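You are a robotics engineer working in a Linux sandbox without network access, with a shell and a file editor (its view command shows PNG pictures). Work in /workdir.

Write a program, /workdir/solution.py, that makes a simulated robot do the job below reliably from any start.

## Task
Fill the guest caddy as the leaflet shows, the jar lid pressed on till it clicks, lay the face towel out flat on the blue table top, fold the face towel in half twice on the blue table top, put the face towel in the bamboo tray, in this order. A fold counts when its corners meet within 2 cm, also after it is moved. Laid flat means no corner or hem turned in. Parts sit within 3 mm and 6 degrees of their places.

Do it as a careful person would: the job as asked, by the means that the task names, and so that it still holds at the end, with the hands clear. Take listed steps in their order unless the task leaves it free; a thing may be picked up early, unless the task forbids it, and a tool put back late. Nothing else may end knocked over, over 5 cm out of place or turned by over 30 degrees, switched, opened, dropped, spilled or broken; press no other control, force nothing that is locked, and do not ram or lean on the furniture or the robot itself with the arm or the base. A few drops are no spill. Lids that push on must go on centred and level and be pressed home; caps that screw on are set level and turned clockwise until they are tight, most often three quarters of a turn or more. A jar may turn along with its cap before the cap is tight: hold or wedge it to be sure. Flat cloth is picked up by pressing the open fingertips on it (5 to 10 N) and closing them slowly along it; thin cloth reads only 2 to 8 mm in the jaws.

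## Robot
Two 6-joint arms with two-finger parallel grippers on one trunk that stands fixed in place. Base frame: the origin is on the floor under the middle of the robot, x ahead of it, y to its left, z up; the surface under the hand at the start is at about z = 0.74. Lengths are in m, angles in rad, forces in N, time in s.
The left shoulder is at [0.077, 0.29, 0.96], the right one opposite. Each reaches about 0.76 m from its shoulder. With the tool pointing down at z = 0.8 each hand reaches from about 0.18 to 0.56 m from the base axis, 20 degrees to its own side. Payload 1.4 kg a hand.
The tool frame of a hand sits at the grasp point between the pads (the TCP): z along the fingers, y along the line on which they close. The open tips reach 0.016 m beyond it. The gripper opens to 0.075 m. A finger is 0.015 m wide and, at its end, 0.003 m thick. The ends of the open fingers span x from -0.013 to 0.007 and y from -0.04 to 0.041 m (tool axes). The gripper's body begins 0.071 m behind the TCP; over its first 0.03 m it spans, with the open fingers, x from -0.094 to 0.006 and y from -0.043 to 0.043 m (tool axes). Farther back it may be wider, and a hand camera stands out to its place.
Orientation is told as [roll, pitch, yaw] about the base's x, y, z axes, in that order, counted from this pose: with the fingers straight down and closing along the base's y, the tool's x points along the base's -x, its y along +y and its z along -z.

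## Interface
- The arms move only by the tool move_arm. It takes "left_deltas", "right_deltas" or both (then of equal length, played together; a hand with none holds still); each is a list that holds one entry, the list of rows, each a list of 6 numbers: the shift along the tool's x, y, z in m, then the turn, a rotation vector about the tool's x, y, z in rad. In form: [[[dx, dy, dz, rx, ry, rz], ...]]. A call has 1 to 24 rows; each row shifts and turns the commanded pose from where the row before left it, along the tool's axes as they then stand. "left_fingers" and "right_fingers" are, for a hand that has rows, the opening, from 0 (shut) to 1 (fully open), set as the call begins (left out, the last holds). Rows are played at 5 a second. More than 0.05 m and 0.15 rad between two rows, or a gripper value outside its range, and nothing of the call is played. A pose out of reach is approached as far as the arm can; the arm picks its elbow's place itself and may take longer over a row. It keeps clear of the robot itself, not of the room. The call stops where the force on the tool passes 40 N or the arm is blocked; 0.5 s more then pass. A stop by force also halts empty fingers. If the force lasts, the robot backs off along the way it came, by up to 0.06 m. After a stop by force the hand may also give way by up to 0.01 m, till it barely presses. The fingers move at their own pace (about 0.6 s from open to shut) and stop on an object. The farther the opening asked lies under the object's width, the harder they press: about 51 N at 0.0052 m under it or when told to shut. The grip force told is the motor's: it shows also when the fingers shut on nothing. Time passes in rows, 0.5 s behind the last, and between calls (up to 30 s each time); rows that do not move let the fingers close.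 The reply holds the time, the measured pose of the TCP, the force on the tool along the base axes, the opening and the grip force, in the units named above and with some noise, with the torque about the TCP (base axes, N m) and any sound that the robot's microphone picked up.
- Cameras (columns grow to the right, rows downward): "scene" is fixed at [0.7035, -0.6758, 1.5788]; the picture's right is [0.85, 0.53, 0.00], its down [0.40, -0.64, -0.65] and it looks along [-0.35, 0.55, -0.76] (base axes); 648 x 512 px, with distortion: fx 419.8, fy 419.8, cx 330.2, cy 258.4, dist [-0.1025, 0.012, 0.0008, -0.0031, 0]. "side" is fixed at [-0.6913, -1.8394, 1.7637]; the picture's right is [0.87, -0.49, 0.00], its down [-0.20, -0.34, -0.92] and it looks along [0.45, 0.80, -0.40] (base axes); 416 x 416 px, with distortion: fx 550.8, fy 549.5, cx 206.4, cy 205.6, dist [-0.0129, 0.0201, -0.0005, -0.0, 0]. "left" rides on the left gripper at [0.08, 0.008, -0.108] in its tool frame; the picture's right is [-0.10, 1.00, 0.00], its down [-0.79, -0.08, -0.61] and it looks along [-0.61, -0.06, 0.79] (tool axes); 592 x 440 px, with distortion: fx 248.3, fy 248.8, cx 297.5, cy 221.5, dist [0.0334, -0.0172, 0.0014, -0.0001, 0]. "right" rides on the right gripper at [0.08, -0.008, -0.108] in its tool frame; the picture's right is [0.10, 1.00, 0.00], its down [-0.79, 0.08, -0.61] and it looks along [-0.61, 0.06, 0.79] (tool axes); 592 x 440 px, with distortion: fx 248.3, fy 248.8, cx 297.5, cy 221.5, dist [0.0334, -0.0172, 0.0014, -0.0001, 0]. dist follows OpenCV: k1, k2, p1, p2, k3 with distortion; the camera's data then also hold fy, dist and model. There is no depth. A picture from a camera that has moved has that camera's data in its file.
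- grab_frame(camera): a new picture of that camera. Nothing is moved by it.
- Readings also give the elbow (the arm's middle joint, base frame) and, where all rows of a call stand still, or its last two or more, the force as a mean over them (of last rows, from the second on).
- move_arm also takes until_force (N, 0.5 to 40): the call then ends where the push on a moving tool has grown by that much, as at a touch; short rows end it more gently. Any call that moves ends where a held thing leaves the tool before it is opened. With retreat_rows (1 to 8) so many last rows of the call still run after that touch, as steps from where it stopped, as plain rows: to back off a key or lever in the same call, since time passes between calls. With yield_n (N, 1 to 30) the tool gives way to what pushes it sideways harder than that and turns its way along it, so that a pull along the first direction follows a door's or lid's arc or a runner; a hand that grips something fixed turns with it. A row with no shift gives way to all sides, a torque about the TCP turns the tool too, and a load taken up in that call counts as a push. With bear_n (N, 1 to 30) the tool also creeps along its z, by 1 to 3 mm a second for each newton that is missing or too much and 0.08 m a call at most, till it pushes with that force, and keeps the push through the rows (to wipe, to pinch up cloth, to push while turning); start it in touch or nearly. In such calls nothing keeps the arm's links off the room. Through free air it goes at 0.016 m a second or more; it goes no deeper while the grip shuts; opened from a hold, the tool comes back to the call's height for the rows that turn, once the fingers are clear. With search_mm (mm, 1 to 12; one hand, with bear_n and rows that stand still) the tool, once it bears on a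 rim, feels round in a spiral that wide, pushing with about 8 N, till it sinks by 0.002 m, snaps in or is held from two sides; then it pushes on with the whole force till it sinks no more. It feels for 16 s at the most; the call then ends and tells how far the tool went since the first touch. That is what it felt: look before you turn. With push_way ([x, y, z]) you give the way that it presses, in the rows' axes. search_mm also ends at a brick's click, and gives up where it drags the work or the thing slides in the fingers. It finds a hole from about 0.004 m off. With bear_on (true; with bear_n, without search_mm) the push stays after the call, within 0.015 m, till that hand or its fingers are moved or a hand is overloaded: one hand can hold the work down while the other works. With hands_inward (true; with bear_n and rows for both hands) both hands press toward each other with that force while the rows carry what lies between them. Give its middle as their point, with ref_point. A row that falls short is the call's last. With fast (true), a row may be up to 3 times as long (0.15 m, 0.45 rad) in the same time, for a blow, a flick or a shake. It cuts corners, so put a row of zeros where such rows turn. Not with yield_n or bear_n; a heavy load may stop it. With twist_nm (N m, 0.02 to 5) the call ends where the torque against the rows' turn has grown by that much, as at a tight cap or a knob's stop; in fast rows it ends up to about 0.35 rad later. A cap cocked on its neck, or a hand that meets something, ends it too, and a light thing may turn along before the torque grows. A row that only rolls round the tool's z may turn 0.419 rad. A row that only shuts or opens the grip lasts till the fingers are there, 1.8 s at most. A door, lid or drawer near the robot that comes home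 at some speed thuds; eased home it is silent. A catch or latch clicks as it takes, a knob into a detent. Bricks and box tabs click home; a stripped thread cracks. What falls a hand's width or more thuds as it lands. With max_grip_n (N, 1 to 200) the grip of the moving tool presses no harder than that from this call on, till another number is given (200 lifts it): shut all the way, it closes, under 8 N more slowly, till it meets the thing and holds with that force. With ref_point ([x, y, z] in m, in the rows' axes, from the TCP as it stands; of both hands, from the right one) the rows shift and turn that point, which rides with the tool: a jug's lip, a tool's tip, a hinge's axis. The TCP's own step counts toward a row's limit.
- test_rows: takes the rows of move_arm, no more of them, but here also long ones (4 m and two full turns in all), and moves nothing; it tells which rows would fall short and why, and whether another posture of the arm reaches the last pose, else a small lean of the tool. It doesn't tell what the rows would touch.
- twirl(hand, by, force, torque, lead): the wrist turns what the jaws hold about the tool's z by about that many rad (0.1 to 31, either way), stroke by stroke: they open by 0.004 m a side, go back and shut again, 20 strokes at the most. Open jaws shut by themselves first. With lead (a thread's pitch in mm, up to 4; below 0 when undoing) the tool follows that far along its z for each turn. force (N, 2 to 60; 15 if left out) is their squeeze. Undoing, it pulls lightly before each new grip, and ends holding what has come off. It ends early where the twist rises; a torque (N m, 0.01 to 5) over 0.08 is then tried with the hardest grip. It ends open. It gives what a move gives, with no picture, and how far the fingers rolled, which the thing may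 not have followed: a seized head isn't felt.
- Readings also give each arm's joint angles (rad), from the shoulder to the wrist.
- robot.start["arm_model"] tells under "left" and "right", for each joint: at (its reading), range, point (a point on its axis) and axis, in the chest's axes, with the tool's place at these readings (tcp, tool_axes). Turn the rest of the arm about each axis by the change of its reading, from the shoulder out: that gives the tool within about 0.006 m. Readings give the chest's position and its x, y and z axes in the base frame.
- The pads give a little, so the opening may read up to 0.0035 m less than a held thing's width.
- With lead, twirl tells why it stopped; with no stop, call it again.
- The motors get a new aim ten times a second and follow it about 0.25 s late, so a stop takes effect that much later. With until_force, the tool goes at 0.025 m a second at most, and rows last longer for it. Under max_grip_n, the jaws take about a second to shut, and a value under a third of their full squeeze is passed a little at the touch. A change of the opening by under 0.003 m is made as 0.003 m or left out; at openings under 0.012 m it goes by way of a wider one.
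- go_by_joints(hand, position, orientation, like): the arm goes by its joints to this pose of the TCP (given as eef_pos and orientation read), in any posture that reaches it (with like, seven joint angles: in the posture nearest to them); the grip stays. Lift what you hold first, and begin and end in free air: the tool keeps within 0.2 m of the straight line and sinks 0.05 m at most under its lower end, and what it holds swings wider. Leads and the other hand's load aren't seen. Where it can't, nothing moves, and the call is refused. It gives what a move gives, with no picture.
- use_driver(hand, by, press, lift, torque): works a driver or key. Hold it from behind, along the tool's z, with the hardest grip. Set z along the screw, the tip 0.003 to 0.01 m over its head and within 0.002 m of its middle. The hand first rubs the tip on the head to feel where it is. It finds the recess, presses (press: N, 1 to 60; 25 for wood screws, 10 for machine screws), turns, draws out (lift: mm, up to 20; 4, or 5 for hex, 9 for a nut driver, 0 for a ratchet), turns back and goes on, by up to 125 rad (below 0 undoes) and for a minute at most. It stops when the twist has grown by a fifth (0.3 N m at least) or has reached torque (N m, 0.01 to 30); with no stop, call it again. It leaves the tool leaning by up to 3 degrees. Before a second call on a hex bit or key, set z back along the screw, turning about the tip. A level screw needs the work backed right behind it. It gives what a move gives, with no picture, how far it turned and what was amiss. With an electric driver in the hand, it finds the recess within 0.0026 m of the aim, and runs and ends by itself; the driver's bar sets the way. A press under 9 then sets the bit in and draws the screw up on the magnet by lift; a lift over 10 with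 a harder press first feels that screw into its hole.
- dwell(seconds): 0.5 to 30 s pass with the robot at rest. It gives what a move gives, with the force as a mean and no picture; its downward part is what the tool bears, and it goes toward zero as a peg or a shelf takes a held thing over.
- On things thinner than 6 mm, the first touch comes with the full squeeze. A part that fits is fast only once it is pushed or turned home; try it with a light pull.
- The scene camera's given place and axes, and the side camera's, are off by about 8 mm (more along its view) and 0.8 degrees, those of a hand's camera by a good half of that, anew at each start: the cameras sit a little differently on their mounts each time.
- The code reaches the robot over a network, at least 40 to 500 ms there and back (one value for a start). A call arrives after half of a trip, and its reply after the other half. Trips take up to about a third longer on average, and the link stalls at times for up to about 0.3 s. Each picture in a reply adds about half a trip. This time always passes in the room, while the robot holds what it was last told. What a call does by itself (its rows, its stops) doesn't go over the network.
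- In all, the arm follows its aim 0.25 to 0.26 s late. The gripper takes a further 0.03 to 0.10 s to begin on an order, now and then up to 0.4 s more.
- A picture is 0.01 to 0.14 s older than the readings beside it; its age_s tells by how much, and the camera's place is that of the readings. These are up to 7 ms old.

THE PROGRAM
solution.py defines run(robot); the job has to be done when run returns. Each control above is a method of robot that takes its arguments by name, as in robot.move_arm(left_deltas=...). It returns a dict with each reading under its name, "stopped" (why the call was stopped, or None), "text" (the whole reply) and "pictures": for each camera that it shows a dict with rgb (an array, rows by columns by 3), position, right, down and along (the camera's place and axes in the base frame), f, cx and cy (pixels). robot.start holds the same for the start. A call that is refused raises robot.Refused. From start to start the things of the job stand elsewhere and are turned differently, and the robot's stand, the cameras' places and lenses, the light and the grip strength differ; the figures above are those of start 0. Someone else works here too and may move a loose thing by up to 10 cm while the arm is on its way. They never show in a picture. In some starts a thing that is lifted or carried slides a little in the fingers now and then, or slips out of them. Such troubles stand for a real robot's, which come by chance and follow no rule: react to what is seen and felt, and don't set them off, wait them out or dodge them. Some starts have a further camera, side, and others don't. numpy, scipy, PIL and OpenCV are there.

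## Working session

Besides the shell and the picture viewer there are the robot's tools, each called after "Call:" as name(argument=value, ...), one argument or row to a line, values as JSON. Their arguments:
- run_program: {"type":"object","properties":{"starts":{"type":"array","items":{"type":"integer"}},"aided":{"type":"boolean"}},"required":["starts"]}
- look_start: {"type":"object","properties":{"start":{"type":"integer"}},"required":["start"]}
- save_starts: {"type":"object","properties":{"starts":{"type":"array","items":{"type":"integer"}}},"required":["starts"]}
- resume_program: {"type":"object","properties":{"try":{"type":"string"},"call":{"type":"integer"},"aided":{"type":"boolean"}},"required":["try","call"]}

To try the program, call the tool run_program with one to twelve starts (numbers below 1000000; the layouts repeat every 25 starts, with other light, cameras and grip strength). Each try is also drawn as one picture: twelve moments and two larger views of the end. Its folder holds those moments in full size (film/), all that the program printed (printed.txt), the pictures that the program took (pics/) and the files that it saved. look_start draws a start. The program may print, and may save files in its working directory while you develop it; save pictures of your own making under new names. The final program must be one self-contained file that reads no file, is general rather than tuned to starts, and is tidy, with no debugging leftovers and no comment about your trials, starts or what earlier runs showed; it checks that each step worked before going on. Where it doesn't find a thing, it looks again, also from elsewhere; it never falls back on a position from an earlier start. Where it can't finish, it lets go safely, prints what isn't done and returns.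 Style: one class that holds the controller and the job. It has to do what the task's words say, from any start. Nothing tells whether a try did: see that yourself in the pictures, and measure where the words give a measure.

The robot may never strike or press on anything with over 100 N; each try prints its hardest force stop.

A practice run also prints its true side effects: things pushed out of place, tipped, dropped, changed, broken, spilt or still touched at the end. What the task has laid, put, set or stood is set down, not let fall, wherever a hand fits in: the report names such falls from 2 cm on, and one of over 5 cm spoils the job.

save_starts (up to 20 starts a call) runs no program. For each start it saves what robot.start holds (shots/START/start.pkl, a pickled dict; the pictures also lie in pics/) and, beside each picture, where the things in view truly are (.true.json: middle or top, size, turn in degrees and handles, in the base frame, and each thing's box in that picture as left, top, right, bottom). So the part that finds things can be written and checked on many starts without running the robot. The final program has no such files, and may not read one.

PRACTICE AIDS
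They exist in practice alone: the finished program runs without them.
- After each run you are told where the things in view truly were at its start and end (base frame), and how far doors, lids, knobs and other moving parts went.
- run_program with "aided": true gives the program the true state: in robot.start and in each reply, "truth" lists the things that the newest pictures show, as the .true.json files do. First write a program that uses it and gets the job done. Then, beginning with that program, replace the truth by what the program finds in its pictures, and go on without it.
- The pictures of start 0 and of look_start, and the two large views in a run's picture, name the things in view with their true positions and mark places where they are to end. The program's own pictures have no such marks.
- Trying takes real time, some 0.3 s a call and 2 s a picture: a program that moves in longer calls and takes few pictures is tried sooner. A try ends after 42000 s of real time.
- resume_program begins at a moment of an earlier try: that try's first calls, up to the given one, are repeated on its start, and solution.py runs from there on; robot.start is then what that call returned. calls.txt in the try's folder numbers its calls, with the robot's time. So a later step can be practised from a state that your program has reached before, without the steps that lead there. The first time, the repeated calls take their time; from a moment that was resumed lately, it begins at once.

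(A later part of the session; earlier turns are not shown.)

```bash
cd /workdir/dev; cat > e2.py <<'E'
import re,glob,ast,sys,numpy as np
N=np.linalg.norm; R=[]
for d in sorted(sum((glob.glob('/workdir/runs/%s_start*'%r) for r in sys.argv[1:]),[])):
    s=d.split('/')[-1]; o=None; c=None
    for l in open(d+'/log.txt'):
        m=re.match(r'\[(\d+) \d+\] (\S+) (\[\[.*?\]\]) open (\S+) .*wide (\d+) \[(.*?)\] (.*)',l)
        if 'STEP f1' in l:
            k=np.argsort(np.arctan2(*(c-c.mean(0))[:,1::-1].T)); o=np.roll(k,-np.argmin(c[k,:2]@[1,-1])); c0=c[o]
        if m: c=np.array(ast.literal_eval(m[3]),float)
        if m and m[2]=='f1.p1':
            t=np.array(ast.literal_eval(m[7]),float); j=m[6]; c1=c[o]
            aw=(c0[2]+c0[3]-c0[0]-c0[1])[:2]; aw/=N(aw)
            dl=[(t[0]-(c0[0]+c0[3])/2)[:2]@aw,(t[1]-(c0[1]+c0[2])/2)[:2]@aw] if len(t)==2 else [0,0]
            lf=np.array([-aw[1],aw[0]]); sk=((c0[2]+c0[3]-c0[0]-c0[1])[:2]@((c0[0]+c0[3]-c0[1]-c0[2])[:2]))/4/295
        if m and m[2]=='f1.end' and float(m[4])<.6:
            BL,BR,TR,TL=c[o]; u=(BL+TL-BR-TR)[:2]; u/=N(u); a=np.array([u[1],-u[0]])
            v=[(TL-BL)[:2]@a,(TR-BR)[:2]@a,(TL-BL)[:2]@u,(TR-BR)[:2]@u]
            print(s[:3],s[9:],m[1],'aL %4d aR %4d sL %4d sR %4d'%tuple(v),'pinch off %4d %4d'%tuple(dl),'skew %3d'%sk,'j',j,'z',c[o,2]-743); R.append(v+dl+[sk])
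R=np.array(R); ok=np.abs(R[:,:4]).max(1)<30; R=R[ok]; print(R.mean(0).round(1),R.std(0).round(1))
s=R[:,2:4].mean(1); X=np.c_[np.ones(len(R)),R[:,1]-R[:,0],R[:,6]]; w=np.linalg.lstsq(X,s,rcond=None)[0]; print(w,(s-X@w).std())
E
python e2.py 054 055; cat /tmp/mk1.txt /tmp/mk2.txt
```

```text
054 115 98 aL   -9 aR    7 sL   11 sR    8 pinch off    0    0 skew   2 j 4.0, 4.5 z [2. 0. 3. 6.]
054 115 251 aL    5 aR    4 sL    5 sR    8 pinch off    1   -1 skew  14 j 3.7, 4.5 z [ 0.  1. 20.  5.]
054 151 153 aL    4 aR   22 sL   10 sR   10 pinch off    0    0 skew   4 j 3.6, 3.9 z [0. 2. 0. 5.]
054 151 251 aL    8 aR    2 sL    0 sR    1 pinch off    0   -7 skew  -3 j 3.6, 3.1 z [0. 0. 6. 4.]
054 156 82 aL   25 aR   17 sL    3 sR   12 pinch off   -1    0 skew   3 j 3.7, 3.1 z [57.  0.  0. 54.]
054 156 183 aL    6 aR   17 sL    7 sR    9 pinch off   -4    0 skew   0 j 3.4, 4.1 z [0. 1. 0. 5.]
054 156 340 aL   10 aR    7 sL   -2 sR   -4 pinch off    0    2 skew   0 j 3.7, 3.2 z [0. 0. 5. 7.]
054 176 97 aL    8 aR   -1 sL    6 sR    5 pinch off    0    5 skew  16 j 3.6, 3.6 z [ 0.  0. 17.  6.]
054 176 227 aL    5 aR    1 sL    3 sR    9 pinch off   -3    3 skew  11 j 3.9, 3.6 z [ 0.  0. 20.  4.]
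054 181 120 aL    5 aR    7 sL    4 sR    6 pinch off    0   -2 skew   0 j 3.9, 3.9 z [0. 0. 0. 5.]
054 181 255 aL   17 aR   -5 sL  -18 sR  -17 pinch off    0    4 skew  -8 j 3.6, 3.6 z [0. 0. 3. 7.]
054 181 370 aL    2 aR    4 sL    0 sR    0 pinch off    1   -2 skew  -3 j 3.9, 3.9 z [0. 0. 5. 6.]
054 190 67 aL   -9 aR   18 sL   12 sR   16 pinch off   -1    6 skew  18 j 4.0, 3.8 z [0. 0. 0. 5.]
054 190 238 aL  -10 aR   12 sL   12 sR   12 pinch off    0   -4 skew   2 j 4.2, 3.9 z [0. 4. 7. 6.]
054 190 378 aL   11 aR    6 sL   -7 sR   -3 pinch off    0   -5 skew -11 j 4.6, 4.7 z [ 1.  0.  8. 12.]
054 201 112 aL    4 aR    6 sL    2 sR    4 pinch off    0   10 skew  20 j 3.6, 3.0 z [0. 0. 2. 6.]
054 201 270 aL    5 aR    8 sL    0 sR    0 pinch off   -5    0 skew   1 j 3.6, 3.6 z [0. 0. 5. 5.]
054 201 431 aL    3 aR    5 sL    3 sR    3 pinch off   -2   -2 skew   2 j 3.6, 3.6 z [0. 0. 4. 6.]
054 206 110 aL    5 aR    6 sL    4 sR    5 pinch off   -3    0 skew   0 j 3.8, 4.4 z [0. 0. 0. 5.]
054 206 352 aL    6 aR   10 sL    7 sR    7 pinch off   -4    1 skew   0 j 3.5, 4.2 z [0. 0. 1. 8.]
054 215 151 aL    0 aR   14 sL    4 sR    5 pinch off    2   -3 skew  -1 j 4.0, 4.0 z [3. 0. 0. 9.]
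054 215 301 aL    4 aR    6 sL    0 sR    4 pinch off    2   -4 skew   0 j 4.0, 4.3 z [0. 0. 4. 6.]
054 226 102 aL    2 aR    4 sL    4 sR    9 pinch off    0    1 skew   4 j 3.6, 3.9 z [ 0.  0. 18.  5.]
054 226 402 aL    6 aR    3 sL    0 sR   -2 pinch off   -1    0 skew   9 j 4.2, 3.9 z [0. 0. 6. 6.]
054 231 126 aL    2 aR    6 sL   -5 sR   -2 pinch off    3   -2 skew  -5 j 3.9, 3.9 z [ 0.  0.  5. 15.]
055 153 246 aL   14 aR    4 sL    5 sR   -1 pinch off    3    0 skew   3 j 3.5, 3.9 z [0. 0. 5. 6.]
055 155 341 aL    6 aR    8 sL    6 sR    5 pinch off   -3    2 skew   6 j 4.0, 4.6 z [0. 0. 0. 7.]
055 155 462 aL  -12 aR    7 sL   11 sR    9 pinch off    1    2 skew   1 j 3.3, 4.0 z [ 2.  0. 10.  5.]
055 169 325 aL  -13 aR    5 sL    9 sR    6 pinch off    4    1 skew  -6 j 4.0, 2.9 z [ 0.  1. 12.  6.]
055 169 465 aL    1 aR   11 sL    7 sR    4 pinch off    1    2 skew   0 j 4.7, 4.0 z [0. 0. 8. 5.]
055 170 216 aL    8 aR    9 sL    2 sR    7 pinch off   -4    0 skew   5 j 3.7, 4.1 z [0. 4. 1. 5.]
055 170 473 aL    4 aR    6 sL   -3 sR   -1 pinch off    5   -1 skew  -3 j 3.3, 4.1 z [ 0.  0.  5. 18.]
055 172 302 aL    6 aR    8 sL    8 sR    7 pinch off    3    3 skew   9 j 3.3, 3.5 z [0. 2. 3. 6.]
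055 172 511 aL   11 aR    0 sL   -2 sR   -4 pinch off   -1    1 skew  -6 j 3.7, 3.3 z [0. 0. 8. 5.]
055 240 105 aL    7 aR   10 sL    3 sR    7 pinch off    2    0 skew   4 j 4.7, 4.7 z [0. 0. 0. 6.]
055 251 91 aL    5 aR    6 sL    1 sR    3 pinch off   -1    3 skew   0 j 4.0, 3.0 z [0. 0. 4. 6.]
055 251 355 aL    7 aR    4 sL   -2 sR   -2 pinch off    0   -2 skew  -3 j 3.6, 4.0 z [ 1.  0.  6. 11.]
055 256 113 aL  -15 aR   11 sL   17 sR   17 pinch off    1    3 skew   1 j 2.2, 3.9 z [0. 0. 3. 0.]
055 256 417 aL    7 aR    5 sL   -5 sR    0 pinch off    1    1 skew  -4 j 3.7, 3.9 z [ 0.  0.  5. 16.]
055 265 193 aL  -15 aR   11 sL   14 sR   12 pinch off    2    0 skew   0 j 3.1, 4.4 z [4. 0. 3. 3.]
055 276 177 aL    3 aR    7 sL    4 sR    8 pinch off    0    0 skew   0 j 3.6, 4.0 z [0. 0. 0. 6.]
055 276 329 aL    4 aR    5 sL    2 sR    4 pinch off   -4    0 skew   3 j 3.8, 3.6 z [0. 4. 8. 5.]
055 281 162 aL   16 aR    5 sL    4 sR    5 pinch off    0    2 skew   2 j 2.5, 3.0 z [0. 0. 1. 0.]
055 281 424 aL  -11 aR    7 sL   15 sR   14 pinch off    0    3 skew   3 j 3.2, 2.7 z [0. 1. 5. 6.]
[ 3.7  7.6  3.8  4.9 -0.1  0.6  2.2] [8.8 5.2 6.6 6.3 2.5 3.3 6.7]
[1.99723824 0.40367956 0.35320346] 3.2637756017566435
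055 203
054 141
```

```bash
cd /workdir/dev; grep -n "def scoop" -A32 src_054/70_towel.py; grep -n "def put_in_tray" -A42 src_054/70_towel.py; python t_ch.py 053 054 2>&1 | grep -B3 -A8 "tray.s1" | cut -c1-150 | head -90
```

```text
159:    def scoop(self, spot, inward, layers, opening, depth):
160-        """The right hand takes all layers at an edge: the hand leans, and its lower finger slides
161-        along the table and so deep under the edge as the fingers shut.  Gives the way from the
162-        spot's corner to the fingers."""
163-        hand, thickness = "right", LAYER * layers
164-        self.sight({hand: spot}, partial(square_corner, z=TABLE + thickness / 2 + 0.002), OPENING)
165-        p, axes = pose_of(spot)
166-        upper = np.sign(spot.attitude[2]) * axes[:, 1]
167-        self.press_on({hand: (p + at(-0.007 * inward, 0.0) + opening / 2 * upper, axes)},
168-                      opening, 7.0, thickness + 0.004)
169-        shut = p + at(depth * inward, 0.8 * thickness - 0.002) + 0.002 * upper
170-        q = reach(self.true_arm(hand), shut, axes)[0]
171-        way = q + self.give(hand, q, -7.0 * UP) - self.aims[hand]
172-        stop = self.play({hand: self.aims[hand] + np.outer(np.linspace(0.2, 1.0, 5), way)},
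173-                         {hand: 0.0}, max_grip_n=50.0)
174-        if stop or not self.holds_cloth(hand, layers):
175-            self.let_slip({hand: -depth * inward}, 0.8 * opening)
176-            raise Trouble(stop or "missed a layer of the towel")
177-        return self.tip(hand)[:2] - spot.corners[0].xy
178-
179-    def edge_spot(self, corner, inward, along, far, roll, opening):
180-        """Where the right hand begins to scoop an edge, so far along it from a corner."""
181-        spot = self.spot("right", [Record(xy=corner, inward=unit(inward + along))],
182-                         at(corner + far * along, TABLE), heading(np.sign(roll) * inward) - np.pi / 2,
183-                         roll, opening, but=["tray"])
184-        if spot is None:
185-            raise Trouble("no way to take the towel's edge")
186-        self.park("left")
187-        return spot
188-
189-    def let_slip(self, outwards, opening=0.03):
190-        """Opens the fingers a little and draws them off the cloth, so far outwards and then up."""
191-        self.grip(dict.fromkeys(outwards, opening), rows=2)
423:    def put_in_tray(self, quarter, square, far=0.055, put_roll=0.5, opening=0.052, roll=0.45, depth=0.026):
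424-        """Lifts the folded towel by its open side and draws it out in the tray."""
425-        hand, left = "right", unit(quarter[[0, 3]].sum(0) - quarter[1:3].sum(0))
426-        self.travel({hand: self.lifted(hand, (self.things["tray"].p + [-0.07, 0.0, 0.22],
427-                                              tool_axes(0.0, 0.1)), 0.0)}, OPENING)
428-        if "tray" not in self.look(hand).landmarks:
429-            del self.things["tray"]
430-            self.find(["tray"], [hand])
431-        spot = self.edge_spot(quarter[2], left, turned_left(left), far, roll, opening)
432-        beside = self.scoop(spot, left, 4, opening, depth) @ turned_left(left)
433-        tip, tray = self.tip(hand), self.things["tray"]
434-        self.carry({hand: [tip + at(far * left, height) for far, height in
435-                           ((0.02, 0.06), (0.07, 0.14), (0.09, 0.18))]},
436-                   {hand: spot.attitude * [1, 1, 0.5]}, 0.015)
437-        ahead = yawed(wrap(heading(tray.axes[:, 0]), np.pi / 2))[:2, 0]
438-        start = tray.p[:2] - (norm(quarter[2] - quarter[1]) / 2 - beside) * turned_left(ahead)
439-
440-        def lead(stations, roll, step, **options):
441-            self.carry({hand: [at(start + far * ahead, TABLE + height) for far, height in stations]},
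442-                       {hand: np.array([heading(ahead) - np.pi / 2, spot.attitude[1], roll])}, step,
443-                       **options)
444-
445-        lead([(0.085, 0.19)], 0.3, 0.02, rest=3)
446-        lead([(0.085, 0.16), (0.055, 0.115), (-0.005, 0.06), (-0.035, 0.035), (-0.052, 0.027)],
447-             put_roll, 0.012)
448-        self.let_slip({hand: -0.024 * ahead})
449-        return tray.p[:2] + ring(0.1, 0.1, 0.0, 0.0, 4)[:, :2]
450-
451-    def in_tray(self, cloth):
452-        tray = self.things["tray"]
453-        return np.abs((cloth.points - tray.p[:2]) @ tray.axes[:2, :2]).max() < 0.108
454-
455-    def shake_open(self, cloth, square):
456-        """Lifts a towel whose folding went wrong by the corner at which its layers are free."""
457-        way = np.array([-1.0 if self.in_tray(cloth) else 1.0, -1.0])
458-        points = cloth.points[::40][np.argsort(-cloth.points[::40] @ way)]
459-        corners = sorted(cloth_corners(cloth), key=lambda corner: -corner.xy @ way)
460-        self.tug(corners + [Record(xy=xy, inward=unit(cloth.middle - xy)) for xy in points], square, 0.36)
461-
462-    def do_towel(self):
463-        """Looks after each step whether the towel lies as it should.  A step that has left it as it
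464-        was is tried again; where it has come to lie otherwise, all begins anew."""
465-        steps = (self.fold_once, self.fold_again, self.put_in_tray)
          [463 957] see_towel neat [2]   sides [157, 153, 146, 168] missing [4, 5, 10, 8] misfit 8 
   tray.end  w 63 j  41.2 | TR   49, -23 TL   63,   0 BL   58, -24 z   0   0  12   2 | tip 
          [481 984] see_towel neat [2]   sides [154, 142, 147, 162] missing [4, 4, 9, 8] misfit 7 
   tray.s1   w 63 j  7.7 | TR   42, -13 TL   63,   1 BL   54, -10 z  -2  11  11  21 | tip   11,  -4
   tray.c2   w 66 j  7.4 | TR   29,  40 TL   51,  41 BL   39,  46 z   0 193 193 202 | tip 
   tray.c4   w172 j  7.4 | TR -131, -92 TL -125,-118 BL -124,-108 z   6  25  16  31 | tip -116, -62
   tray.end  w181 j  30.4 | TR -145, -93 TL -129,-116 BL -148,-102 z   5   5  11   9 | tip 
          [506 1033] see_towel neat []   sides [143, 192, 150, 168] missing [11, 9, 5, 13] misfit 12 
131 [163 half: TR-BR   25, -11 TL-BL   44, -10 z [0. 0. 0. 0.]
   f2.end    w301 j  28.5 | TR   26,  -9 TL   30, 284 BL  -10, 289 z   0   1   0   0 | tip 
          [179 343] see_towel neat [1]   sides [297, 146, 303, 140] missing [12, 6, 9, 8] misfit 12 
131 [179 half: TR-BR   26,  -9 TL-BL   41,  -5 z [0. 0. 1. 0.]
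--
          [481 822] see_towel neat [2]   sides [150, 151, 157, 143] missing [2, 7, 4, 12] misfit 9 
   tray.end  w 37 j  41.2 | TR    2, -16 TL   17, -18 BL  -17,  -7 z   0  10  18  45 | tip 
          [499 848] see_towel neat [2]   sides [152, 151, 152, 143] missing [2, 9, 2, 12] misfit 9 
   tray.s1   w 40 j  9.0 | TR   -4, -15 TL   10, -14 BL  -27,  -3 z  -1  10  30  27 | tip  -32,   4
   tray.c2   w 65 j  7.0 | TR   -4,  46 TL   12,  52 BL  -26,  59 z   0 197 210 206 | tip 
   tray.c4   w172 j  7.0 | TR -165,  48 TL -164,  30 BL -155,  69 z   0  23  38  40 | tip -148,  77
   tray.end  w185 j  30.0 | TR -178,  48 TL -174,  28 BL -166,  27 z   0   5   5  28 | tip 
          [524 891] see_towel neat []   sides [159, 236, 199, 148] missing [4, 9, 42, 6] misfit 20 
142 [736 half: TR-BR    5,   1 TL-BL    4,   3 z [1. 1. 5. 7.]
   f2.s1     w283 j  3.6 | TR    4,   1 TL   -7, 281 BL  -11, 282 z   0   5  13   5 | tip  -51, 268
   f2.c2     w122 j  2.5 | TR    4,   1 TL   -1, 122 BL   -8, 117 z   0   5 102  58 | tip 
   f2.c3     w 59 j  2.5 | TR    5,   1 TL    7,   2 BL    5,  58 z   0   5  15  17 | tip  -46,   8
--
   f2.c3     w 21 j  3.6 | TR    8,   4 TL    4,   4 BL    4,  20 z   0   5  19  24 | tip  -48,  13
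   f2.end    w 21 j  23.6 | TR    8,   4 TL    5,   2 BL    5,  20 z   0   5  11  20 | tip 
          [373 675] see_towel neat [2]   sides [149, 148, 158, 152] missing [6, 4, 5, 8] misfit 5 
   tray.s1   w 12 j  8.9 | TR   11,   1 TL    7,   3 BL    3,   9 z  14  17  31  33 | tip  -39,  14
   tray.c2   w 12 j  7.8 | TR   11,   3 TL    6,   6 BL    3,  11 z 194 200 211 211 | tip 
   tray.c4   w 12 j  7.9 | TR    0, -11 TL    0, -12 BL    7,  -6 z  22  29  38  43 | tip    4,  35
   tray.end  w 11 j  29.9 | TR   -6,  -9 TL   -6,  -9 BL    4,  -8 z   5  10  16  26 | tip 
          [396 715] see_towel neat []   sides [161, 167, 177, 140] missing [6, 4, 7, 11] misfit 9 
145 [205 half: TR-BR   -1,   0 TL-BL    7,   0 z [0. 0. 6. 5.]
   f2.s1     w285 j  3.4 | TR    0,   0 TL   -6, 283 BL  -14, 285 z   0   6  13   2 | tip  -51, 263
   f2.c2     w123 j  2.5 | TR    0,   0 TL    0, 116 BL    4, 122 z   0   6 110  45 | tip 
   f2.c3     w 81 j  2.5 | TR    0,   0 TL    1,   3 BL   11,  80 z   0   6  11  25 | tip  -50,   6
```

```bash
cd /workdir/dev; cat t_js.py | head -30; python t_js.py 053 054 055 2>&1 | cut -c1-200 | tail -60; cat /tmp/mk1.txt /tmp/mk2.txt
```

```text
# jaws after each scoop
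import re,glob,sys,pickle,numpy as np
for d in sorted(sum((glob.glob('/workdir/runs/%s_start*'%r) for r in sys.argv[1:]),[])):
    D=None; var=''
    for l in open(d+'/log.txt'):
        if 'VARIANT' in l: var=l.split('VARIANT')[1].strip().replace("'",''); a=int(l[1:].split()[0])
        if var and ('BITE' in l or re.search(r'TROUBLE (f2|even|tray)',l)):
            D=D or pickle.load(open(d+'/log.pkl','rb')); b=int(l[1:].split()[0])
            js=[(i+1,round(r['right_opening']*1e3,1),r['stopped'] and 'STOP') for i,(n,kw,r) in list(enumerate(D['calls']))[a:b] if kw.get('max_grip_n')]
            print(d[-3:],var,js[-1:], 'OK' if 'BITE' in l else 'miss'); var=''
153 f2 {shares: (0.7, 0.42, 0.0), deeper: 0.01, pushed: 0.026} [(259, 4.4, None)] OK
155 f2 {shares: (0.0,), deeper: 0.002, pushed: 0.026} [(352, 3.3, None)] OK
169 f2 {shares: (0.7, 0.42, 0.0), deeper: 0.002, pushed: 0.026} [(340, 6.8, None)] OK
170 f2 {shares: (0.7, 0.42, 0.0), deeper: 0.01, pushed: 0.026} [(229, 4.4, None)] OK
170 move {shares: (0.0,), opening: 0.066, roll: 0.34} [(248, 8.9, None)] OK
170 f2 {shares: (0.7, 0.42, 0.0), deeper: 0.002, pushed: 0.026} [(486, 4.1, None)] OK
172 f2 {shares: (0.0,), deeper: 0.002, pushed: 0.026} [(315, 5.9, None)] OK
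172 move {shares: (0.0,), opening: 0.066, roll: 0.34} [(332, 13.9, None)] miss
172 move {shares: (0.0,), opening: 0.066, roll: 0.34} [(348, 10.6, None)] OK
240 f2 {shares: (0.7, 0.42, 0.0), deeper: 0.01, pushed: 0.018} [(117, 18.7, 'STOP')] miss
240 f2 {shares: (0.0,), deeper: 0.01, pushed: 0.018} [(131, 4.1, None)] OK
251 f2 {shares: (0.0,), deeper: 0.01, pushed: 0.026} [(102, 5.0, None)] OK
251 f2 {shares: (0.7, 0.42, 0.0), deeper: 0.01, pushed: 0.018} [(367, 4.6, None)] OK
251 move {shares: (0.0,), opening: 0.058, roll: 0.42} [(386, 11.6, None)] miss
251 move {shares: (0.7, 0.42, 0.0), opening: 0.058, roll: 0.42} [(412, 24.1, 'STOP')] miss
251 move {shares: (0.0,), opening: 0.066, roll: 0.34} [(428, 21.8, None)] miss
276 f2 {shares: (0.7, 0.42, 0.0), deeper: 0.01, pushed: 0.018} [(190, 4.0, None)] OK
276 move {shares: (0.7, 0.42, 0.0), opening: 0.058, roll: 0.42} [(211, 8.6, None)] OK
276 f2 {shares: (0.0,), deeper: 0.01, pushed: 0.026} [(338, 4.2, None)] OK
276 move {shares: (0.0,), opening: 0.058, roll: 0.42} [(355, 13.2, None)] miss
276 move {shares: (0.0,), opening: 0.058, roll: 0.42} [(371, 14.0, None)] miss
276 move {shares: (0.0,), opening: 0.058, roll: 0.42} [(385, 8.8, None)] OK
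276 move {shares: (0.7, 0.42, 0.0), opening: 0.058, roll: 0.42} [(407, 6.2, None)] miss
281 f2 {shares: (0.7, 0.42, 0.0), deeper: 0.002, pushed: 0.026} [(175, 3.5, None)] OK
281 move {shares: (0.7, 0.42, 0.0), opening: 0.066, roll: 0.34} [(195, 6.3, None)] miss
281 move {shares: (0.7, 0.42, 0.0), opening: 0.058, roll: 0.42} [(210, 23.2, 'STOP')] miss
281 move {shares: (0.0,), opening: 0.058, roll: 0.42} [(226, 9.2, None)] OK
281 move {shares: (0.7, 0.42, 0.0), opening: 0.058, roll: 0.42} [(252, 10.7, None)] OK
281 move {shares: (0.0,), opening: 0.066, roll: 0.34} [(274, 14.3, None)] miss
281 move {shares: (0.0,), opening: 0.066, roll: 0.34} [(291, 15.0, None)] miss
055 203
052 75
054 141
053 208
```

```bash
cd /workdir/dev; cat > e3.py <<'E'
# every 4-layer scoop: what was asked, the jaws, and which corners rose
import re,glob,ast,sys,numpy as np,pickle
N=np.linalg.norm
for d in sorted(sum((glob.glob('/workdir/runs/%s_start*'%r) for r in sys.argv[1:]),[])):
    s=d.split('/')[-1].replace('_start','_'); row=None; var=''; c=None; w=0; D=None
    for l in open(d+'/log.txt'):
        m=re.match(r'\[(\d+) \d+\] (\S+) (\[\[.*?\]\]) open (\S+) .*wide (\d+) \[(.*?)\] (.*)',l)
        if re.search('STEP (tray|even)',l): row=[s,l.split()[0][1:],l.split()[3],'w0 %3d'%w]; a=int(l[1:].split()[0]); c0=c
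        if 'VARIANT' in l and row: row.append(re.sub(r"['{}]|opening|shares|roll|depth",'',l.split('VARIANT')[1].strip()))
        if m: c=np.array(ast.literal_eval(m[3]),float); w=int(m[5])
        if m and row:
            k=np.argsort(c0[:,2])
            if m[2].endswith('.s1'): row.append('s1 w%d z%s'%(w,(c[k,2]-743).astype(int).tolist()))
            if m[2].endswith('.c2'): row.append('c2 w%d j%s up%d'%(w,m[6].split(',')[1],(c[:,2]>850).sum()))
            if m[2].endswith('.c4'): row.append('c4 w%d'%w)
            if m[2].endswith('.end'):
                D=D or pickle.load(open(d+'/log.pkl','rb')); js=[round(r['right_opening']*1e3,1) for n,kw,r in D['calls'][a:int(m[1])] if kw.get('max_grip_n')]
                print(*row,'END w%d'%w,'jaws',js[-1:]); row=None
E
python e3.py 052 053 054 055 | sed 's/, /,/g' | cut -c1-190
```

```text
052_100 383 tray w0  17 s1 w15 z[0,6,27,34] c2 w83 j 6.8 up3 c4 w181 END w181 jaws [6.8]
052_101 301 tray w0  20 s1 w19 z[3,5,23,34] c2 w25 j 7.8 up4 c4 w14 END w14 jaws [8.4]
052_122 281 tray w0  26 s1 w25 z[6,6,18,30] c2 w35 j 7.6 up4 c4 w15 END w24 jaws [8.6]
053_130 445 tray w0  65 END w63 jaws [4.0]
053_130 463 tray w0  63 END w63 jaws [4.3]
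053_130 481 tray w0  63 s1 w63 z[11,-2,21,11] c2 w66 j 7.4 up3 c4 w172 END w181 jaws [7.7]
053_132 285 tray w0  36 END w38 jaws [6.9]
053_132 301 tray w0  38 END w32 jaws [4.6]
053_132 317 tray w0  32 END w35 jaws [6.7]
053_140 229 tray w0 132 END w131 jaws [2.6]
053_140 248 tray w0 131 END w131 jaws [2.5]
053_140 266 tray w0 131 END w130 jaws [2.6]
053_142 481 tray w0  36 END w37 jaws [7.0]
053_142 499 tray w0  37 s1 w40 z[-1,10,30,27] c2 w65 j 7.0 up3 c4 w172 END w185 jaws [9.0]
053_143 373 tray w0  21 s1 w12 z[14,17,31,33] c2 w12 j 7.8 up4 c4 w12 END w11 jaws [8.9]
055_170 241 even w0  21 move : (0.0,),: 0.066,: 0.34 s1 w20 z[10,10,15,40] c2 w22 j 8.9 up4 c4 w20 END w18 jaws [8.9]
055_172 327 even w0  20 move : (0.0,),: 0.066,: 0.34 END w20 jaws [13.9]
055_172 341 even w0  20 move : (0.0,),: 0.066,: 0.34 s1 w16 z[13,19,16,38] c2 w18 j 8.8 up4 c4 w18 END w23 jaws [10.6]
055_251 379 even w0  19 move : (0.0,),: 0.058,: 0.42 END w17 jaws [11.6]
055_251 405 even w0  17 move : (0.7,0.42,0.0),: 0.058,: 0.42 END w16 jaws [24.1]
055_251 421 even w0  16 move : (0.0,),: 0.066,: 0.34 END w33 jaws [21.8]
055_276 202 even w0  25 move : (0.7,0.42,0.0),: 0.058,: 0.42 s1 w21 z[15,10,29,33] c2 w23 j 8.4 up4 c4 w18 END w26 jaws [8.6]
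055_276 350 even w0  21 move : (0.0,),: 0.058,: 0.42 END w11 jaws [13.2]
055_276 364 even w0  11 move : (0.0,),: 0.058,: 0.42 END w13 jaws [14.0]
055_276 380 even w0  13 move : (0.0,),: 0.058,: 0.42 s1 w9 z[5,12,13,41] c2 w23 j 6.0 up4 c4 w14 END w18 jaws [8.8]
055_276 398 even w0  18 move : (0.7,0.42,0.0),: 0.058,: 0.42 END w17 jaws [6.2]
055_281 187 even w0  31 move : (0.7,0.42,0.0),: 0.066,: 0.34 END w11 jaws [6.3]
055_281 204 even w0  11 move : (0.7,0.42,0.0),: 0.058,: 0.42 END w32 jaws [23.2]
055_281 219 even w0  32 move : (0.0,),: 0.058,: 0.42 s1 w13 z[7,0,3,33] c2 w108 j 6.3 up2 c4 w31 END w28 jaws [9.2]
055_281 242 even w0  28 move : (0.7,0.42,0.0),: 0.058,: 0.42 s1 w25 z[-1,14,10,32] c2 w27 j 10.0 up4 c4 w21 END w22 jaws [10.7]
055_281 265 tray w0  22 move : (0.0,),: 0.066,: 0.34 END w26 jaws [14.3]
055_281 283 tray w0  26 move : (0.0,),: 0.066,: 0.34 END w29 jaws [15.0]
```

```bash
cd /workdir/dev; cat > lk.py <<'E'
from lib import *
import re,ast
LOOKS=[e for f in sorted(glob.glob('/workdir/dev/looks_*.pkl')) for e in pickle.load(open(f,'rb')) if e['truth']]
def kind(steps):
    if not steps: return 'first'
    t=' '.join(steps)
    k='lay' if '] LAY' in t else 'tugH' if re.search(r'STEP tug \(0.3',t) else 'tugL' if 'STEP tug' in t else (re.findall('STEP (\w+)',t) or ['first'])[0]
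    return k+'!'*('TROUBLE' in t)
def ends(steps,tag):
    for l in steps or []:
        m=re.match(r'\[(\d+) \d+\] (\S+) (\[\[.*?\]\]) open (\S+) .*wide (\d+) \[(.*?)\] (.*)',l)
        if m and m[2].endswith(tag) and m[2][:4]!='down': return np.array(ast.literal_eval(m[3]))/1e3,float(m[4]),np.array(ast.literal_eval(m[7])).reshape(-1,3)/1e3
for e in LOOKS:
    e['cl']=Record(**e['cloth']); e['kind']=kind(e['before']); e['next']=kind(e['after']) if e['after'] else None; e['c']=np.array(e['truth']['own_corners']); e['open']=e['truth']['lies_open']
def label(e,xy,r=.028):
    d=norm(e['c'][:,:2]-xy); return int(d.argmin()) if d.min()<r and np.sort(d)[1]>d.min()+.015 else -1
E
cat > e1.py <<'E'
from lk import *
from collections import Counter,defaultdict
print(len(LOOKS),Counter(e['kind'] for e in LOOKS))
print('area/open',np.polyfit([e['open'] for e in LOOKS],[e['cl'].area/TOWEL**2 for e in LOOKS],1))
R=defaultdict(list)
for e in LOOKS:
    if e['open']>.88 or e['kind'] not in('first','lay','tugH','tugL'): continue
    cs=cloth_corners(e['cl'])
    if not cs: continue
    best=min(cs,key=lambda c:c.doubt-2*norm(c.xy-e['cl'].middle)); far=min(cs,key=lambda c:.02*c.doubt-c.xy[0]); near=min(cs,key=lambda c:.02*c.doubt+c.xy[0])
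    held=None; p=ends(e['before'],'.p1')
    if p and e['kind']=='tugH' and len(p[2]): 
        d=np.sort(norm(p[0][:,:2]-p[2][0,:2])); held='true' if d[0]<.035 and d[1]>.045 else 'multi' if d[0]<.035 else 'fold'
    H=hems(e['cl']); good=[h for h in H if min(l:=[label(e,c.xy) for c in h.ends])>=0 and (l[0]-l[1])%2]
    R[e['kind'],held].append([label(e,best.xy)>=0,label(e,far.xy)>=0,label(e,near.xy)>=0,len(good)>0,bool(good) and good[0] is H[0],sum(label(e,c.xy)>=0 for c in cs),len(cs)])
print('kind: n | best far near true | good hem exists, is first | true corners, corners')
for k,v in R.items(): print(k,len(v),np.mean(v,0).round(2))
E
python e1.py
```

```text
627 Counter({'lay': 249, 'tugH': 77, 'f1': 64, 'first': 55, 'f1!': 46, 'f2': 26, 'tugL': 24, 'f2!': 21, 'lay!': 15, 'tray!': 11, 'even!': 9, 'first!': 7, 'down!': 6, 'even': 6, 'tray': 5, 'tugH!': 4, 'tugL!': 2})
area/open [ 0.97 -0.  ]
kind: n | best far near true | good hem exists, is first | true corners, corners
('first', None) 55 [0.64 0.25 0.65 0.67 0.58 2.33 5.8 ]
('lay', None) 109 [0.78 0.9  0.41 0.87 0.69 2.88 4.73]
('tugH', 'true') 22 [0.95 0.5  0.82 0.59 0.45 2.41 4.59]
('tugL', None) 23 [0.87 0.78 0.57 0.83 0.74 3.26 5.52]
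('tugH', 'multi') 43 [0.65 0.67 0.42 0.37 0.19 2.09 5.07]
('tugH', 'fold') 12 [0.33 0.5  0.17 0.08 0.   1.67 4.67]/workdir/dev/lk.py:7: SyntaxWarning: invalid escape sequence '\w'
  k='lay' if '] LAY' in t else 'tugH' if re.search(r'STEP tug \(0.3',t) else 'tugL' if 'STEP tug' in t else (re.findall('STEP (\w+)',t) or ['first'])[0]
```

```bash
cd /workdir/dev; sed -i "s/re.findall('STEP/re.findall(r'STEP/" lk.py; cat > e1.py <<'E'
from lk import *
from collections import Counter,defaultdict
R=defaultdict(list); Q=defaultdict(list)
for i,e in enumerate(LOOKS):
    if e['next']!='lay': continue
    P=ast.literal_eval(next(l for l in e['after'] if '] LAY' in l).split('LAY',1)[1].strip())
    p=ends(e['after'],'.p1'); q=ends(e['after'],'lay.end')
    if not p or not q or len(p[2])<2: continue
    t=np.array([P[h][0] for h in HANDS])/1e3; d=norm(p[2][:,None,:2]-p[0][:,:2]); k=d.argmin(1); ds=np.sort(d,1)
    good=(k[0]-k[1])%2 and ds[:,0].max()<.04
    over=int((e['cl'].middle-t[0])@turned_left(t[1]-t[0])<0)
    side=[int(abs(P[h][2][0])<.8) for h in HANDS]
    turn=abs(wrap(heading(t[1]-t[0])+np.pi/2))
    if good:
        R[over,sum(side)].append((q[1],e['open'],e['run'][2:3]+'_'+e['run'][9:]+':%d'%e['call'],turn))
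for k in sorted(R):
    v=np.array([r[:2] for r in R[k]]); print('over,sides',k,'n',len(v),'>=.9 %.2f >=.96 %.2f >=.995 %.2f'%tuple((v[:,0]>=x).mean() for x in(.9,.96,.995)))
    print('    from<.88:',sorted(v[v[:,1]<.88,0].tolist())); print('    from>=.88:',sorted(v[v[:,1]>=.88,0].tolist()))
print([(r[2],r[0]) for k in R for r in R[k] if r[0]<.9])
E
python e1.py
```

```text
over,sides (0, 0) n 58 >=.9 0.98 >=.96 0.91 >=.995 0.62
    from<.88: [0.92, 0.95, 0.96, 0.96, 0.99, 0.99, 0.99, 1.0, 1.0, 1.0, 1.0, 1.0, 1.0, 1.0, 1.0]
    from>=.88: [0.83, 0.92, 0.92, 0.99, 0.99, 0.99, 0.99, 0.99, 0.99, 0.99, 0.99, 0.99, 0.99, 0.99, 0.99, 1.0, 1.0, 1.0, 1.0, 1.0, 1.0, 1.0, 1.0, 1.0, 1.0, 1.0, 1.0, 1.0, 1.0, 1.0, 1.0, 1.0, 1.0, 1.0, 1.0, 1.0, 1.0, 1.0, 1.0, 1.0, 1.0, 1.0, 1.0]
over,sides (0, 1) n 49 >=.9 0.67 >=.96 0.53 >=.995 0.12
    from<.88: [0.54, 0.54, 0.55, 0.58, 0.59, 0.59, 0.6, 0.64, 0.69, 0.82, 0.84, 0.86, 0.87, 0.88, 0.89, 0.92, 0.94, 0.94, 0.95, 0.95, 0.96, 0.96, 0.96, 0.97, 0.97, 0.97, 0.98, 0.98, 0.98, 0.99, 0.99, 0.99, 0.99, 0.99, 1.0, 1.0, 1.0, 1.0, 1.0]
    from>=.88: [0.82, 0.92, 0.95, 0.96, 0.96, 0.96, 0.98, 0.98, 0.98, 1.0]
over,sides (0, 2) n 3 >=.9 0.67 >=.96 0.33 >=.995 0.00
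    from<.88: [0.8, 0.94, 0.98]
    from>=.88: []
over,sides (1, 0) n 35 >=.9 0.94 >=.96 0.94 >=.995 0.63
    from<.88: [0.69, 0.88, 0.98, 0.98, 0.99, 0.99, 0.99, 0.99, 0.99, 0.99, 0.99, 1.0, 1.0, 1.0, 1.0, 1.0, 1.0, 1.0, 1.0, 1.0, 1.0, 1.0, 1.0, 1.0, 1.0, 1.0, 1.0, 1.0, 1.0]
    from>=.88: [0.98, 0.99, 1.0, 1.0, 1.0, 1.0]
over,sides (1, 1) n 28 >=.9 0.68 >=.96 0.64 >=.995 0.07
    from<.88: [0.73, 0.75, 0.83, 0.83, 0.84, 0.88, 0.95, 0.96, 0.97, 0.97, 0.98, 0.98, 0.98, 0.99, 0.99, 0.99, 0.99, 0.99, 0.99, 1.0]
    from>=.88: [0.86, 0.86, 0.88, 0.99, 0.99, 0.99, 0.99, 1.0]
over,sides (1, 2) n 1 >=.9 1.00 >=.96 1.00 >=.995 0.00
    from<.88: [0.99]
    from>=.88: []
[('3_144:400', 0.83), ('3_126:21', 0.54), ('3_132:171', 0.64), ('3_143:165', 0.86), ('3_144:310', 0.88), ('3_144:339', 0.82), ('3_144:518', 0.84), ('4_176:21', 0.55), ('4_190:297', 0.69), ('4_226:21', 0.6), ('5_155:495', 0.54), ('5_169:231', 0.82), ('5_169:255', 0.87), ('5_251:21', 0.58), ('5_265:364', 0.89), ('5_276:21', 0.59), ('5_276:54', 0.59), ('2_101:202', 0.86), ('3_126:175', 0.84), ('3_126:322', 0.75), ('3_128:225', 0.83), ('3_132:411', 0.83), ('3_143:229', 0.86), ('3_144:426', 0.88), ('3_144:460', 0.88), ('3_144:546', 0.73), ('3_128:167', 0.69), ('3_144:366', 0.88), ('3_131:46', 0.8)]
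```

```bash
cd /workdir/dev; cat >> lk.py <<'E'
def show(es,cols=6,Z=.6,note=lambda e:''):
    ims=[]
    for e in es:
        o=cv2.imdecode(e['pic'],1); cl=e['cl']; px=lambda p:tuple(((cl.middle+.22-np.array(p)[:2])*1000)[::-1].astype(int).tolist())
        for c in cloth_corners(cl): cv2.line(o,px(c.xy),px(c.xy+.025*c.inward),(255,0,0),2)
        for i,c in enumerate(e['c']): cv2.circle(o,px(c),4,(0,0,255),-1)
        for k,h in enumerate(hems(cl)[:2]): cv2.putText(o,'%.1f'%h.doubt,px((h.ends[0].xy+h.ends[1].xy)/2),0,.7,(0,0,0),2)
        l=next((l for l in e['after'] or [] if '] LAY' in l),None)
        if l:
            for h,(t,a,b) in ast.literal_eval(l.split('LAY',1)[1].strip()).items():
                t=np.array(t)/1e3; y=.021*yawed(a[0])[:2,1]; cv2.line(o,px(t-y),px(t+y),(0,140,0) if h=='left' else (200,0,200),3)
        q=ends(e['after'],'.end'); o=cv2.resize(o,None,fx=Z,fy=Z)
        ims.append(cv2.putText(o,'%s:%d %.2f>%s %s %s'%(e['run'][2:3]+'_'+e['run'][9:],e['call'],e['open'],e['next'],q and q[1],note(e)),(2,14),0,.42,(0,0,200),1))
    while len(ims)%cols: ims.append(ims[0]*0)
    cv2.imwrite('/workdir/view/a.png',np.vstack([np.hstack(ims[i:i+cols]) for i in range(0,len(ims),cols)]))
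E
cat > e1.py <<'E'
from lk import *
es=[e for e in LOOKS if e['kind']=='lay' and .78<e['open']<.945 and e['run'][:3]!='052']; print(len(es)); show(es[:30])
E
python e1.py
```

```text
32
```

View /workdir/view/a.png

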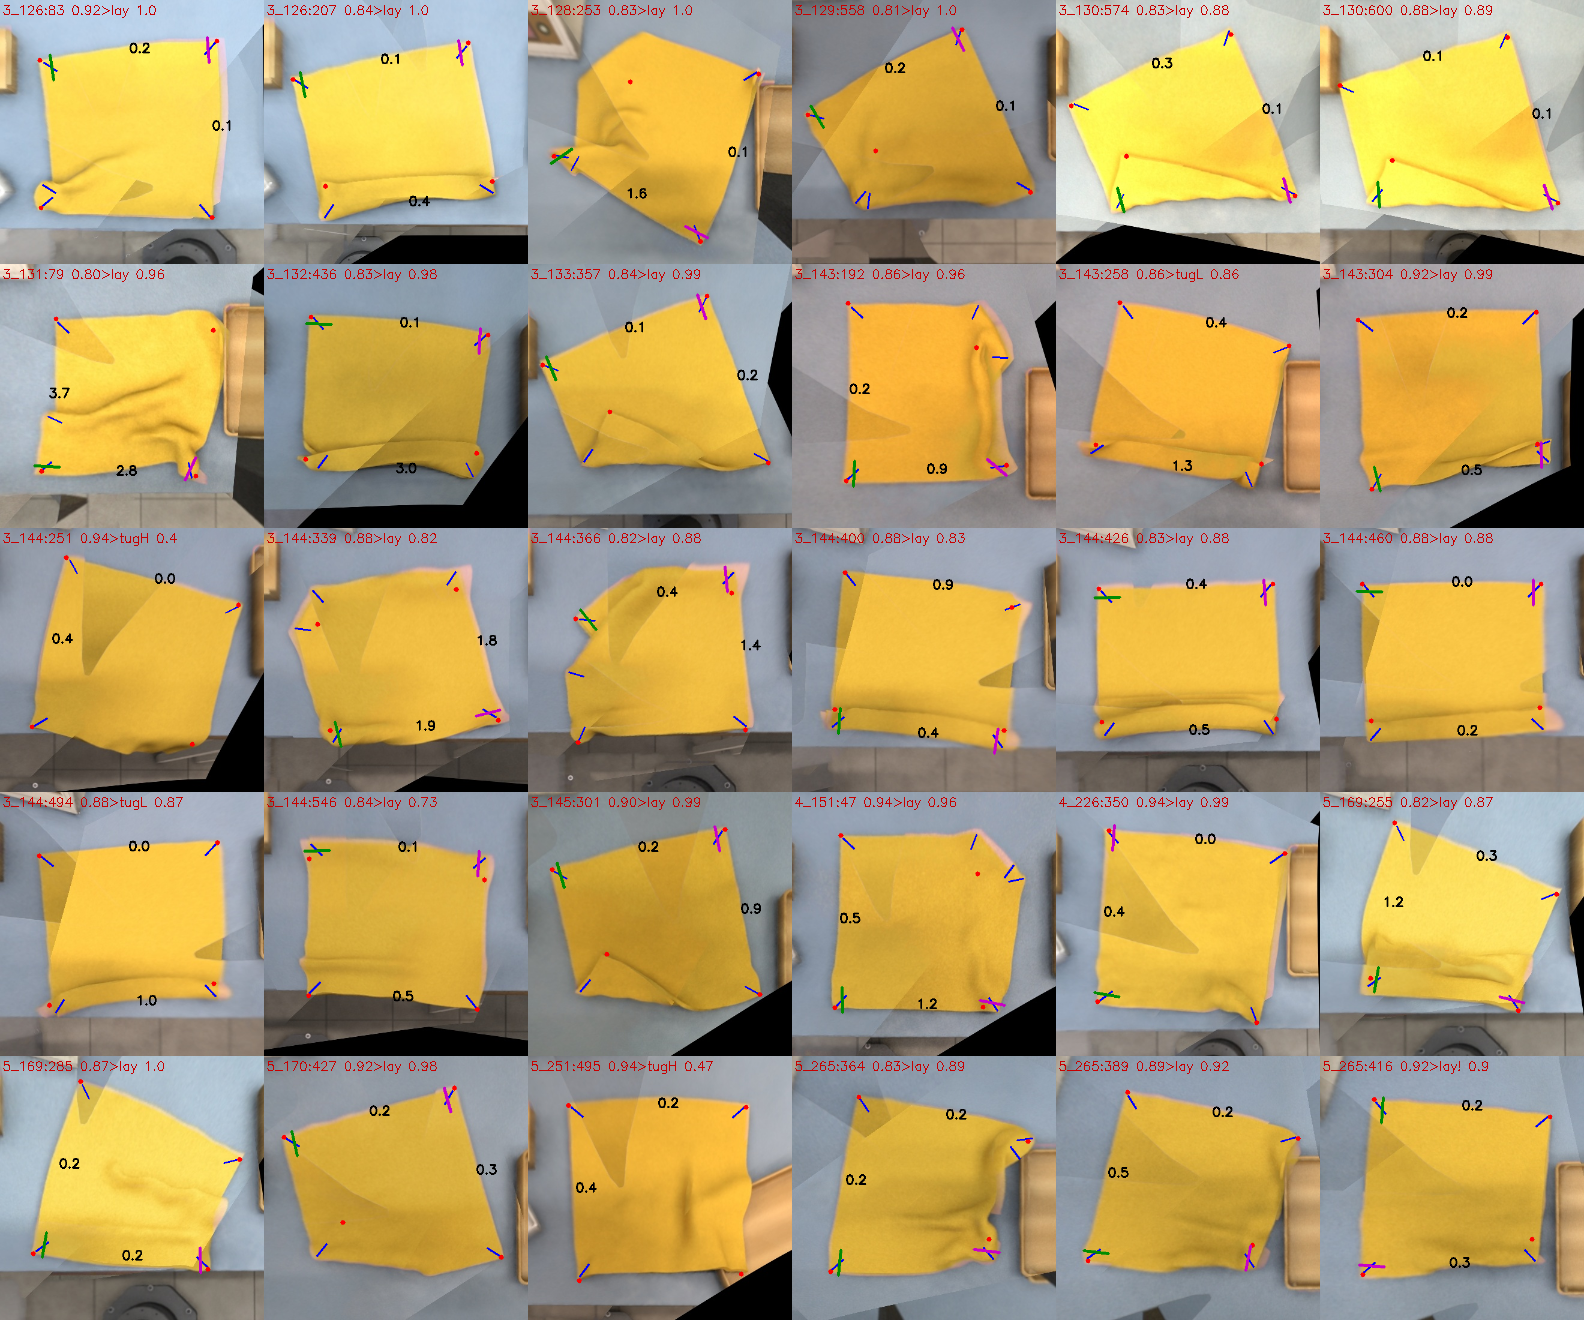

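```bash
cd /workdir/dev; cat > e1.py <<'E'
from lk import *
from scipy.optimize import minimize
X=[];Y=[];G=[];D0=[]
names='one cdoubt long short bendmax bendmin sharp blunt wideoff both_held one_held_lay held_tug trailing skip len2 chord'.split()
for g,e in enumerate(LOOKS):
    if e['open']>.93 or e['kind'] not in('first','lay','tugH','tugL','lay!'): continue
    cl=e['cl']; turn=bends(cl); wide=bends(cl,45); cs=cloth_corners(cl); n=len(turn)
    l=next((l for l in e['before'] if '] LAY' in l),None)
    near=sorted(cs,key=lambda c:c.xy[0])[:0]
    J=pickle.loads(e['state']); tried=J.get('hems_tried',[])
    for h in hems(cl):
        a,b=h.ends; bt=np.arange(a.index,a.index+(b.index-a.index)%n)%n; inner=turn[bt[20:-20]]; L=.001*len(bt)
        xmin=cl.points[:,0].min(); nearend=[c.xy[0]<xmin+.055 for c in (a,b)]; far=max(cs,key=lambda c:c.xy[0]-.02*c.doubt)
        lay=e['kind']=='lay'; tug=e['kind']=='tugH'
        X.append([1,a.doubt+b.doubt,max(L-.293,0)*40,max(.285-L,0)*40,max(inner.max()-.3,0),max(-inner.min()-.2,0),sum(max(wide[c.index]-1.8,0) for c in(a,b)),sum(max(1.45-wide[c.index],0) for c in (a,b)),sum(abs(turn[c.index]-1.4) for c in (a,b)),lay and all(nearend),lay and sum(nearend)==1,tug and any(nearend),(lay or tug) and any(c.index==far.index for c in(a,b)),0,0,(L-norm(a.xy-b.xy))*40])
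        l=[label(e,c.xy) for c in h.ends]; Y.append(min(l)>=0 and (l[0]-l[1])%2==1); G.append(g); D0.append(h.doubt)
X=np.array(X,float);Y=np.array(Y,float);G=np.array(G);D0=np.array(D0); print(X.shape,Y.mean())
def fit(cols):
    f=lambda w:(np.logaddexp(0,X[:,cols]@w)-Y*(X[:,cols]@w)).sum()+.1*w@w
    r=minimize(f,np.zeros(len(cols))); s=X[:,cols]@r.x
    top=[(s[G==g].max(),Y[G==g][s[G==g].argmax()],Y[G==g].max()) for g in np.unique(G)]; top=np.array(top)
    print('nll %.0f'%r.fun,{names[c]:round(float(w),2) for c,w in zip(cols,r.x)},'top ok %.2f of %.2f'%(top[:,1].mean(),top[:,2].mean()))
    return s
s=fit(list(range(16))); fit([0,1,2,3,4,5,9]); fit([0,1,2,3,4,5,6,7,9]); s=fit([0,1,2,3,4,6,7,9,12])
print('old',[(x,round(Y[(D0>=x)&(D0<y)].mean(),2),int(((D0>=x)&(D0<y)).sum())) for x,y in zip([0,.5,1,1.5,2,3,4],[.5,1,1.5,2,3,4,9])], np.mean([Y[G==g][D0[G==g].argmin()] for g in np.unique(G)]))
E
python e1.py
```

```text
(1219, 16) 0.27891714520098443
nll 494 {'one': 1.59, 'cdoubt': -0.1, 'long': -0.81, 'short': -0.6, 'bendmax': -0.78, 'bendmin': 0.51, 'sharp': 2.96, 'blunt': -0.5, 'wideoff': -1.51, 'both_held': -2.05, 'one_held_lay': -0.2, 'held_tug': -1.36, 'trailing': 0.3, 'skip': 0.0, 'len2': 0.0, 'chord': -0.51} top ok 0.59 of 0.70
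nll 535 {'one': 0.98, 'cdoubt': -0.79, 'long': -0.97, 'short': -0.47, 'bendmax': -1.5, 'bendmin': 0.22, 'both_held': -1.7} top ok 0.60 of 0.70
nll 532 {'one': 0.89, 'cdoubt': -1.01, 'long': -1.01, 'short': -0.46, 'bendmax': -1.42, 'bendmin': 0.15, 'sharp': 1.45, 'blunt': 0.53, 'both_held': -1.69} top ok 0.60 of 0.70
nll 526 {'one': 0.56, 'cdoubt': -0.95, 'long': -1.01, 'short': -0.43, 'bendmax': -1.16, 'sharp': 1.72, 'blunt': 0.47, 'both_held': -1.38, 'trailing': 0.58} top ok 0.61 of 0.70
old [(0, np.float64(0.71), 152), (0.5, np.float64(0.53), 77), (1, np.float64(0.43), 63), (1.5, np.float64(0.42), 71), (2, np.float64(0.31), 114), (3, np.float64(0.2), 121), (4, np.float64(0.12), 522)] 0.5406360424028268
```

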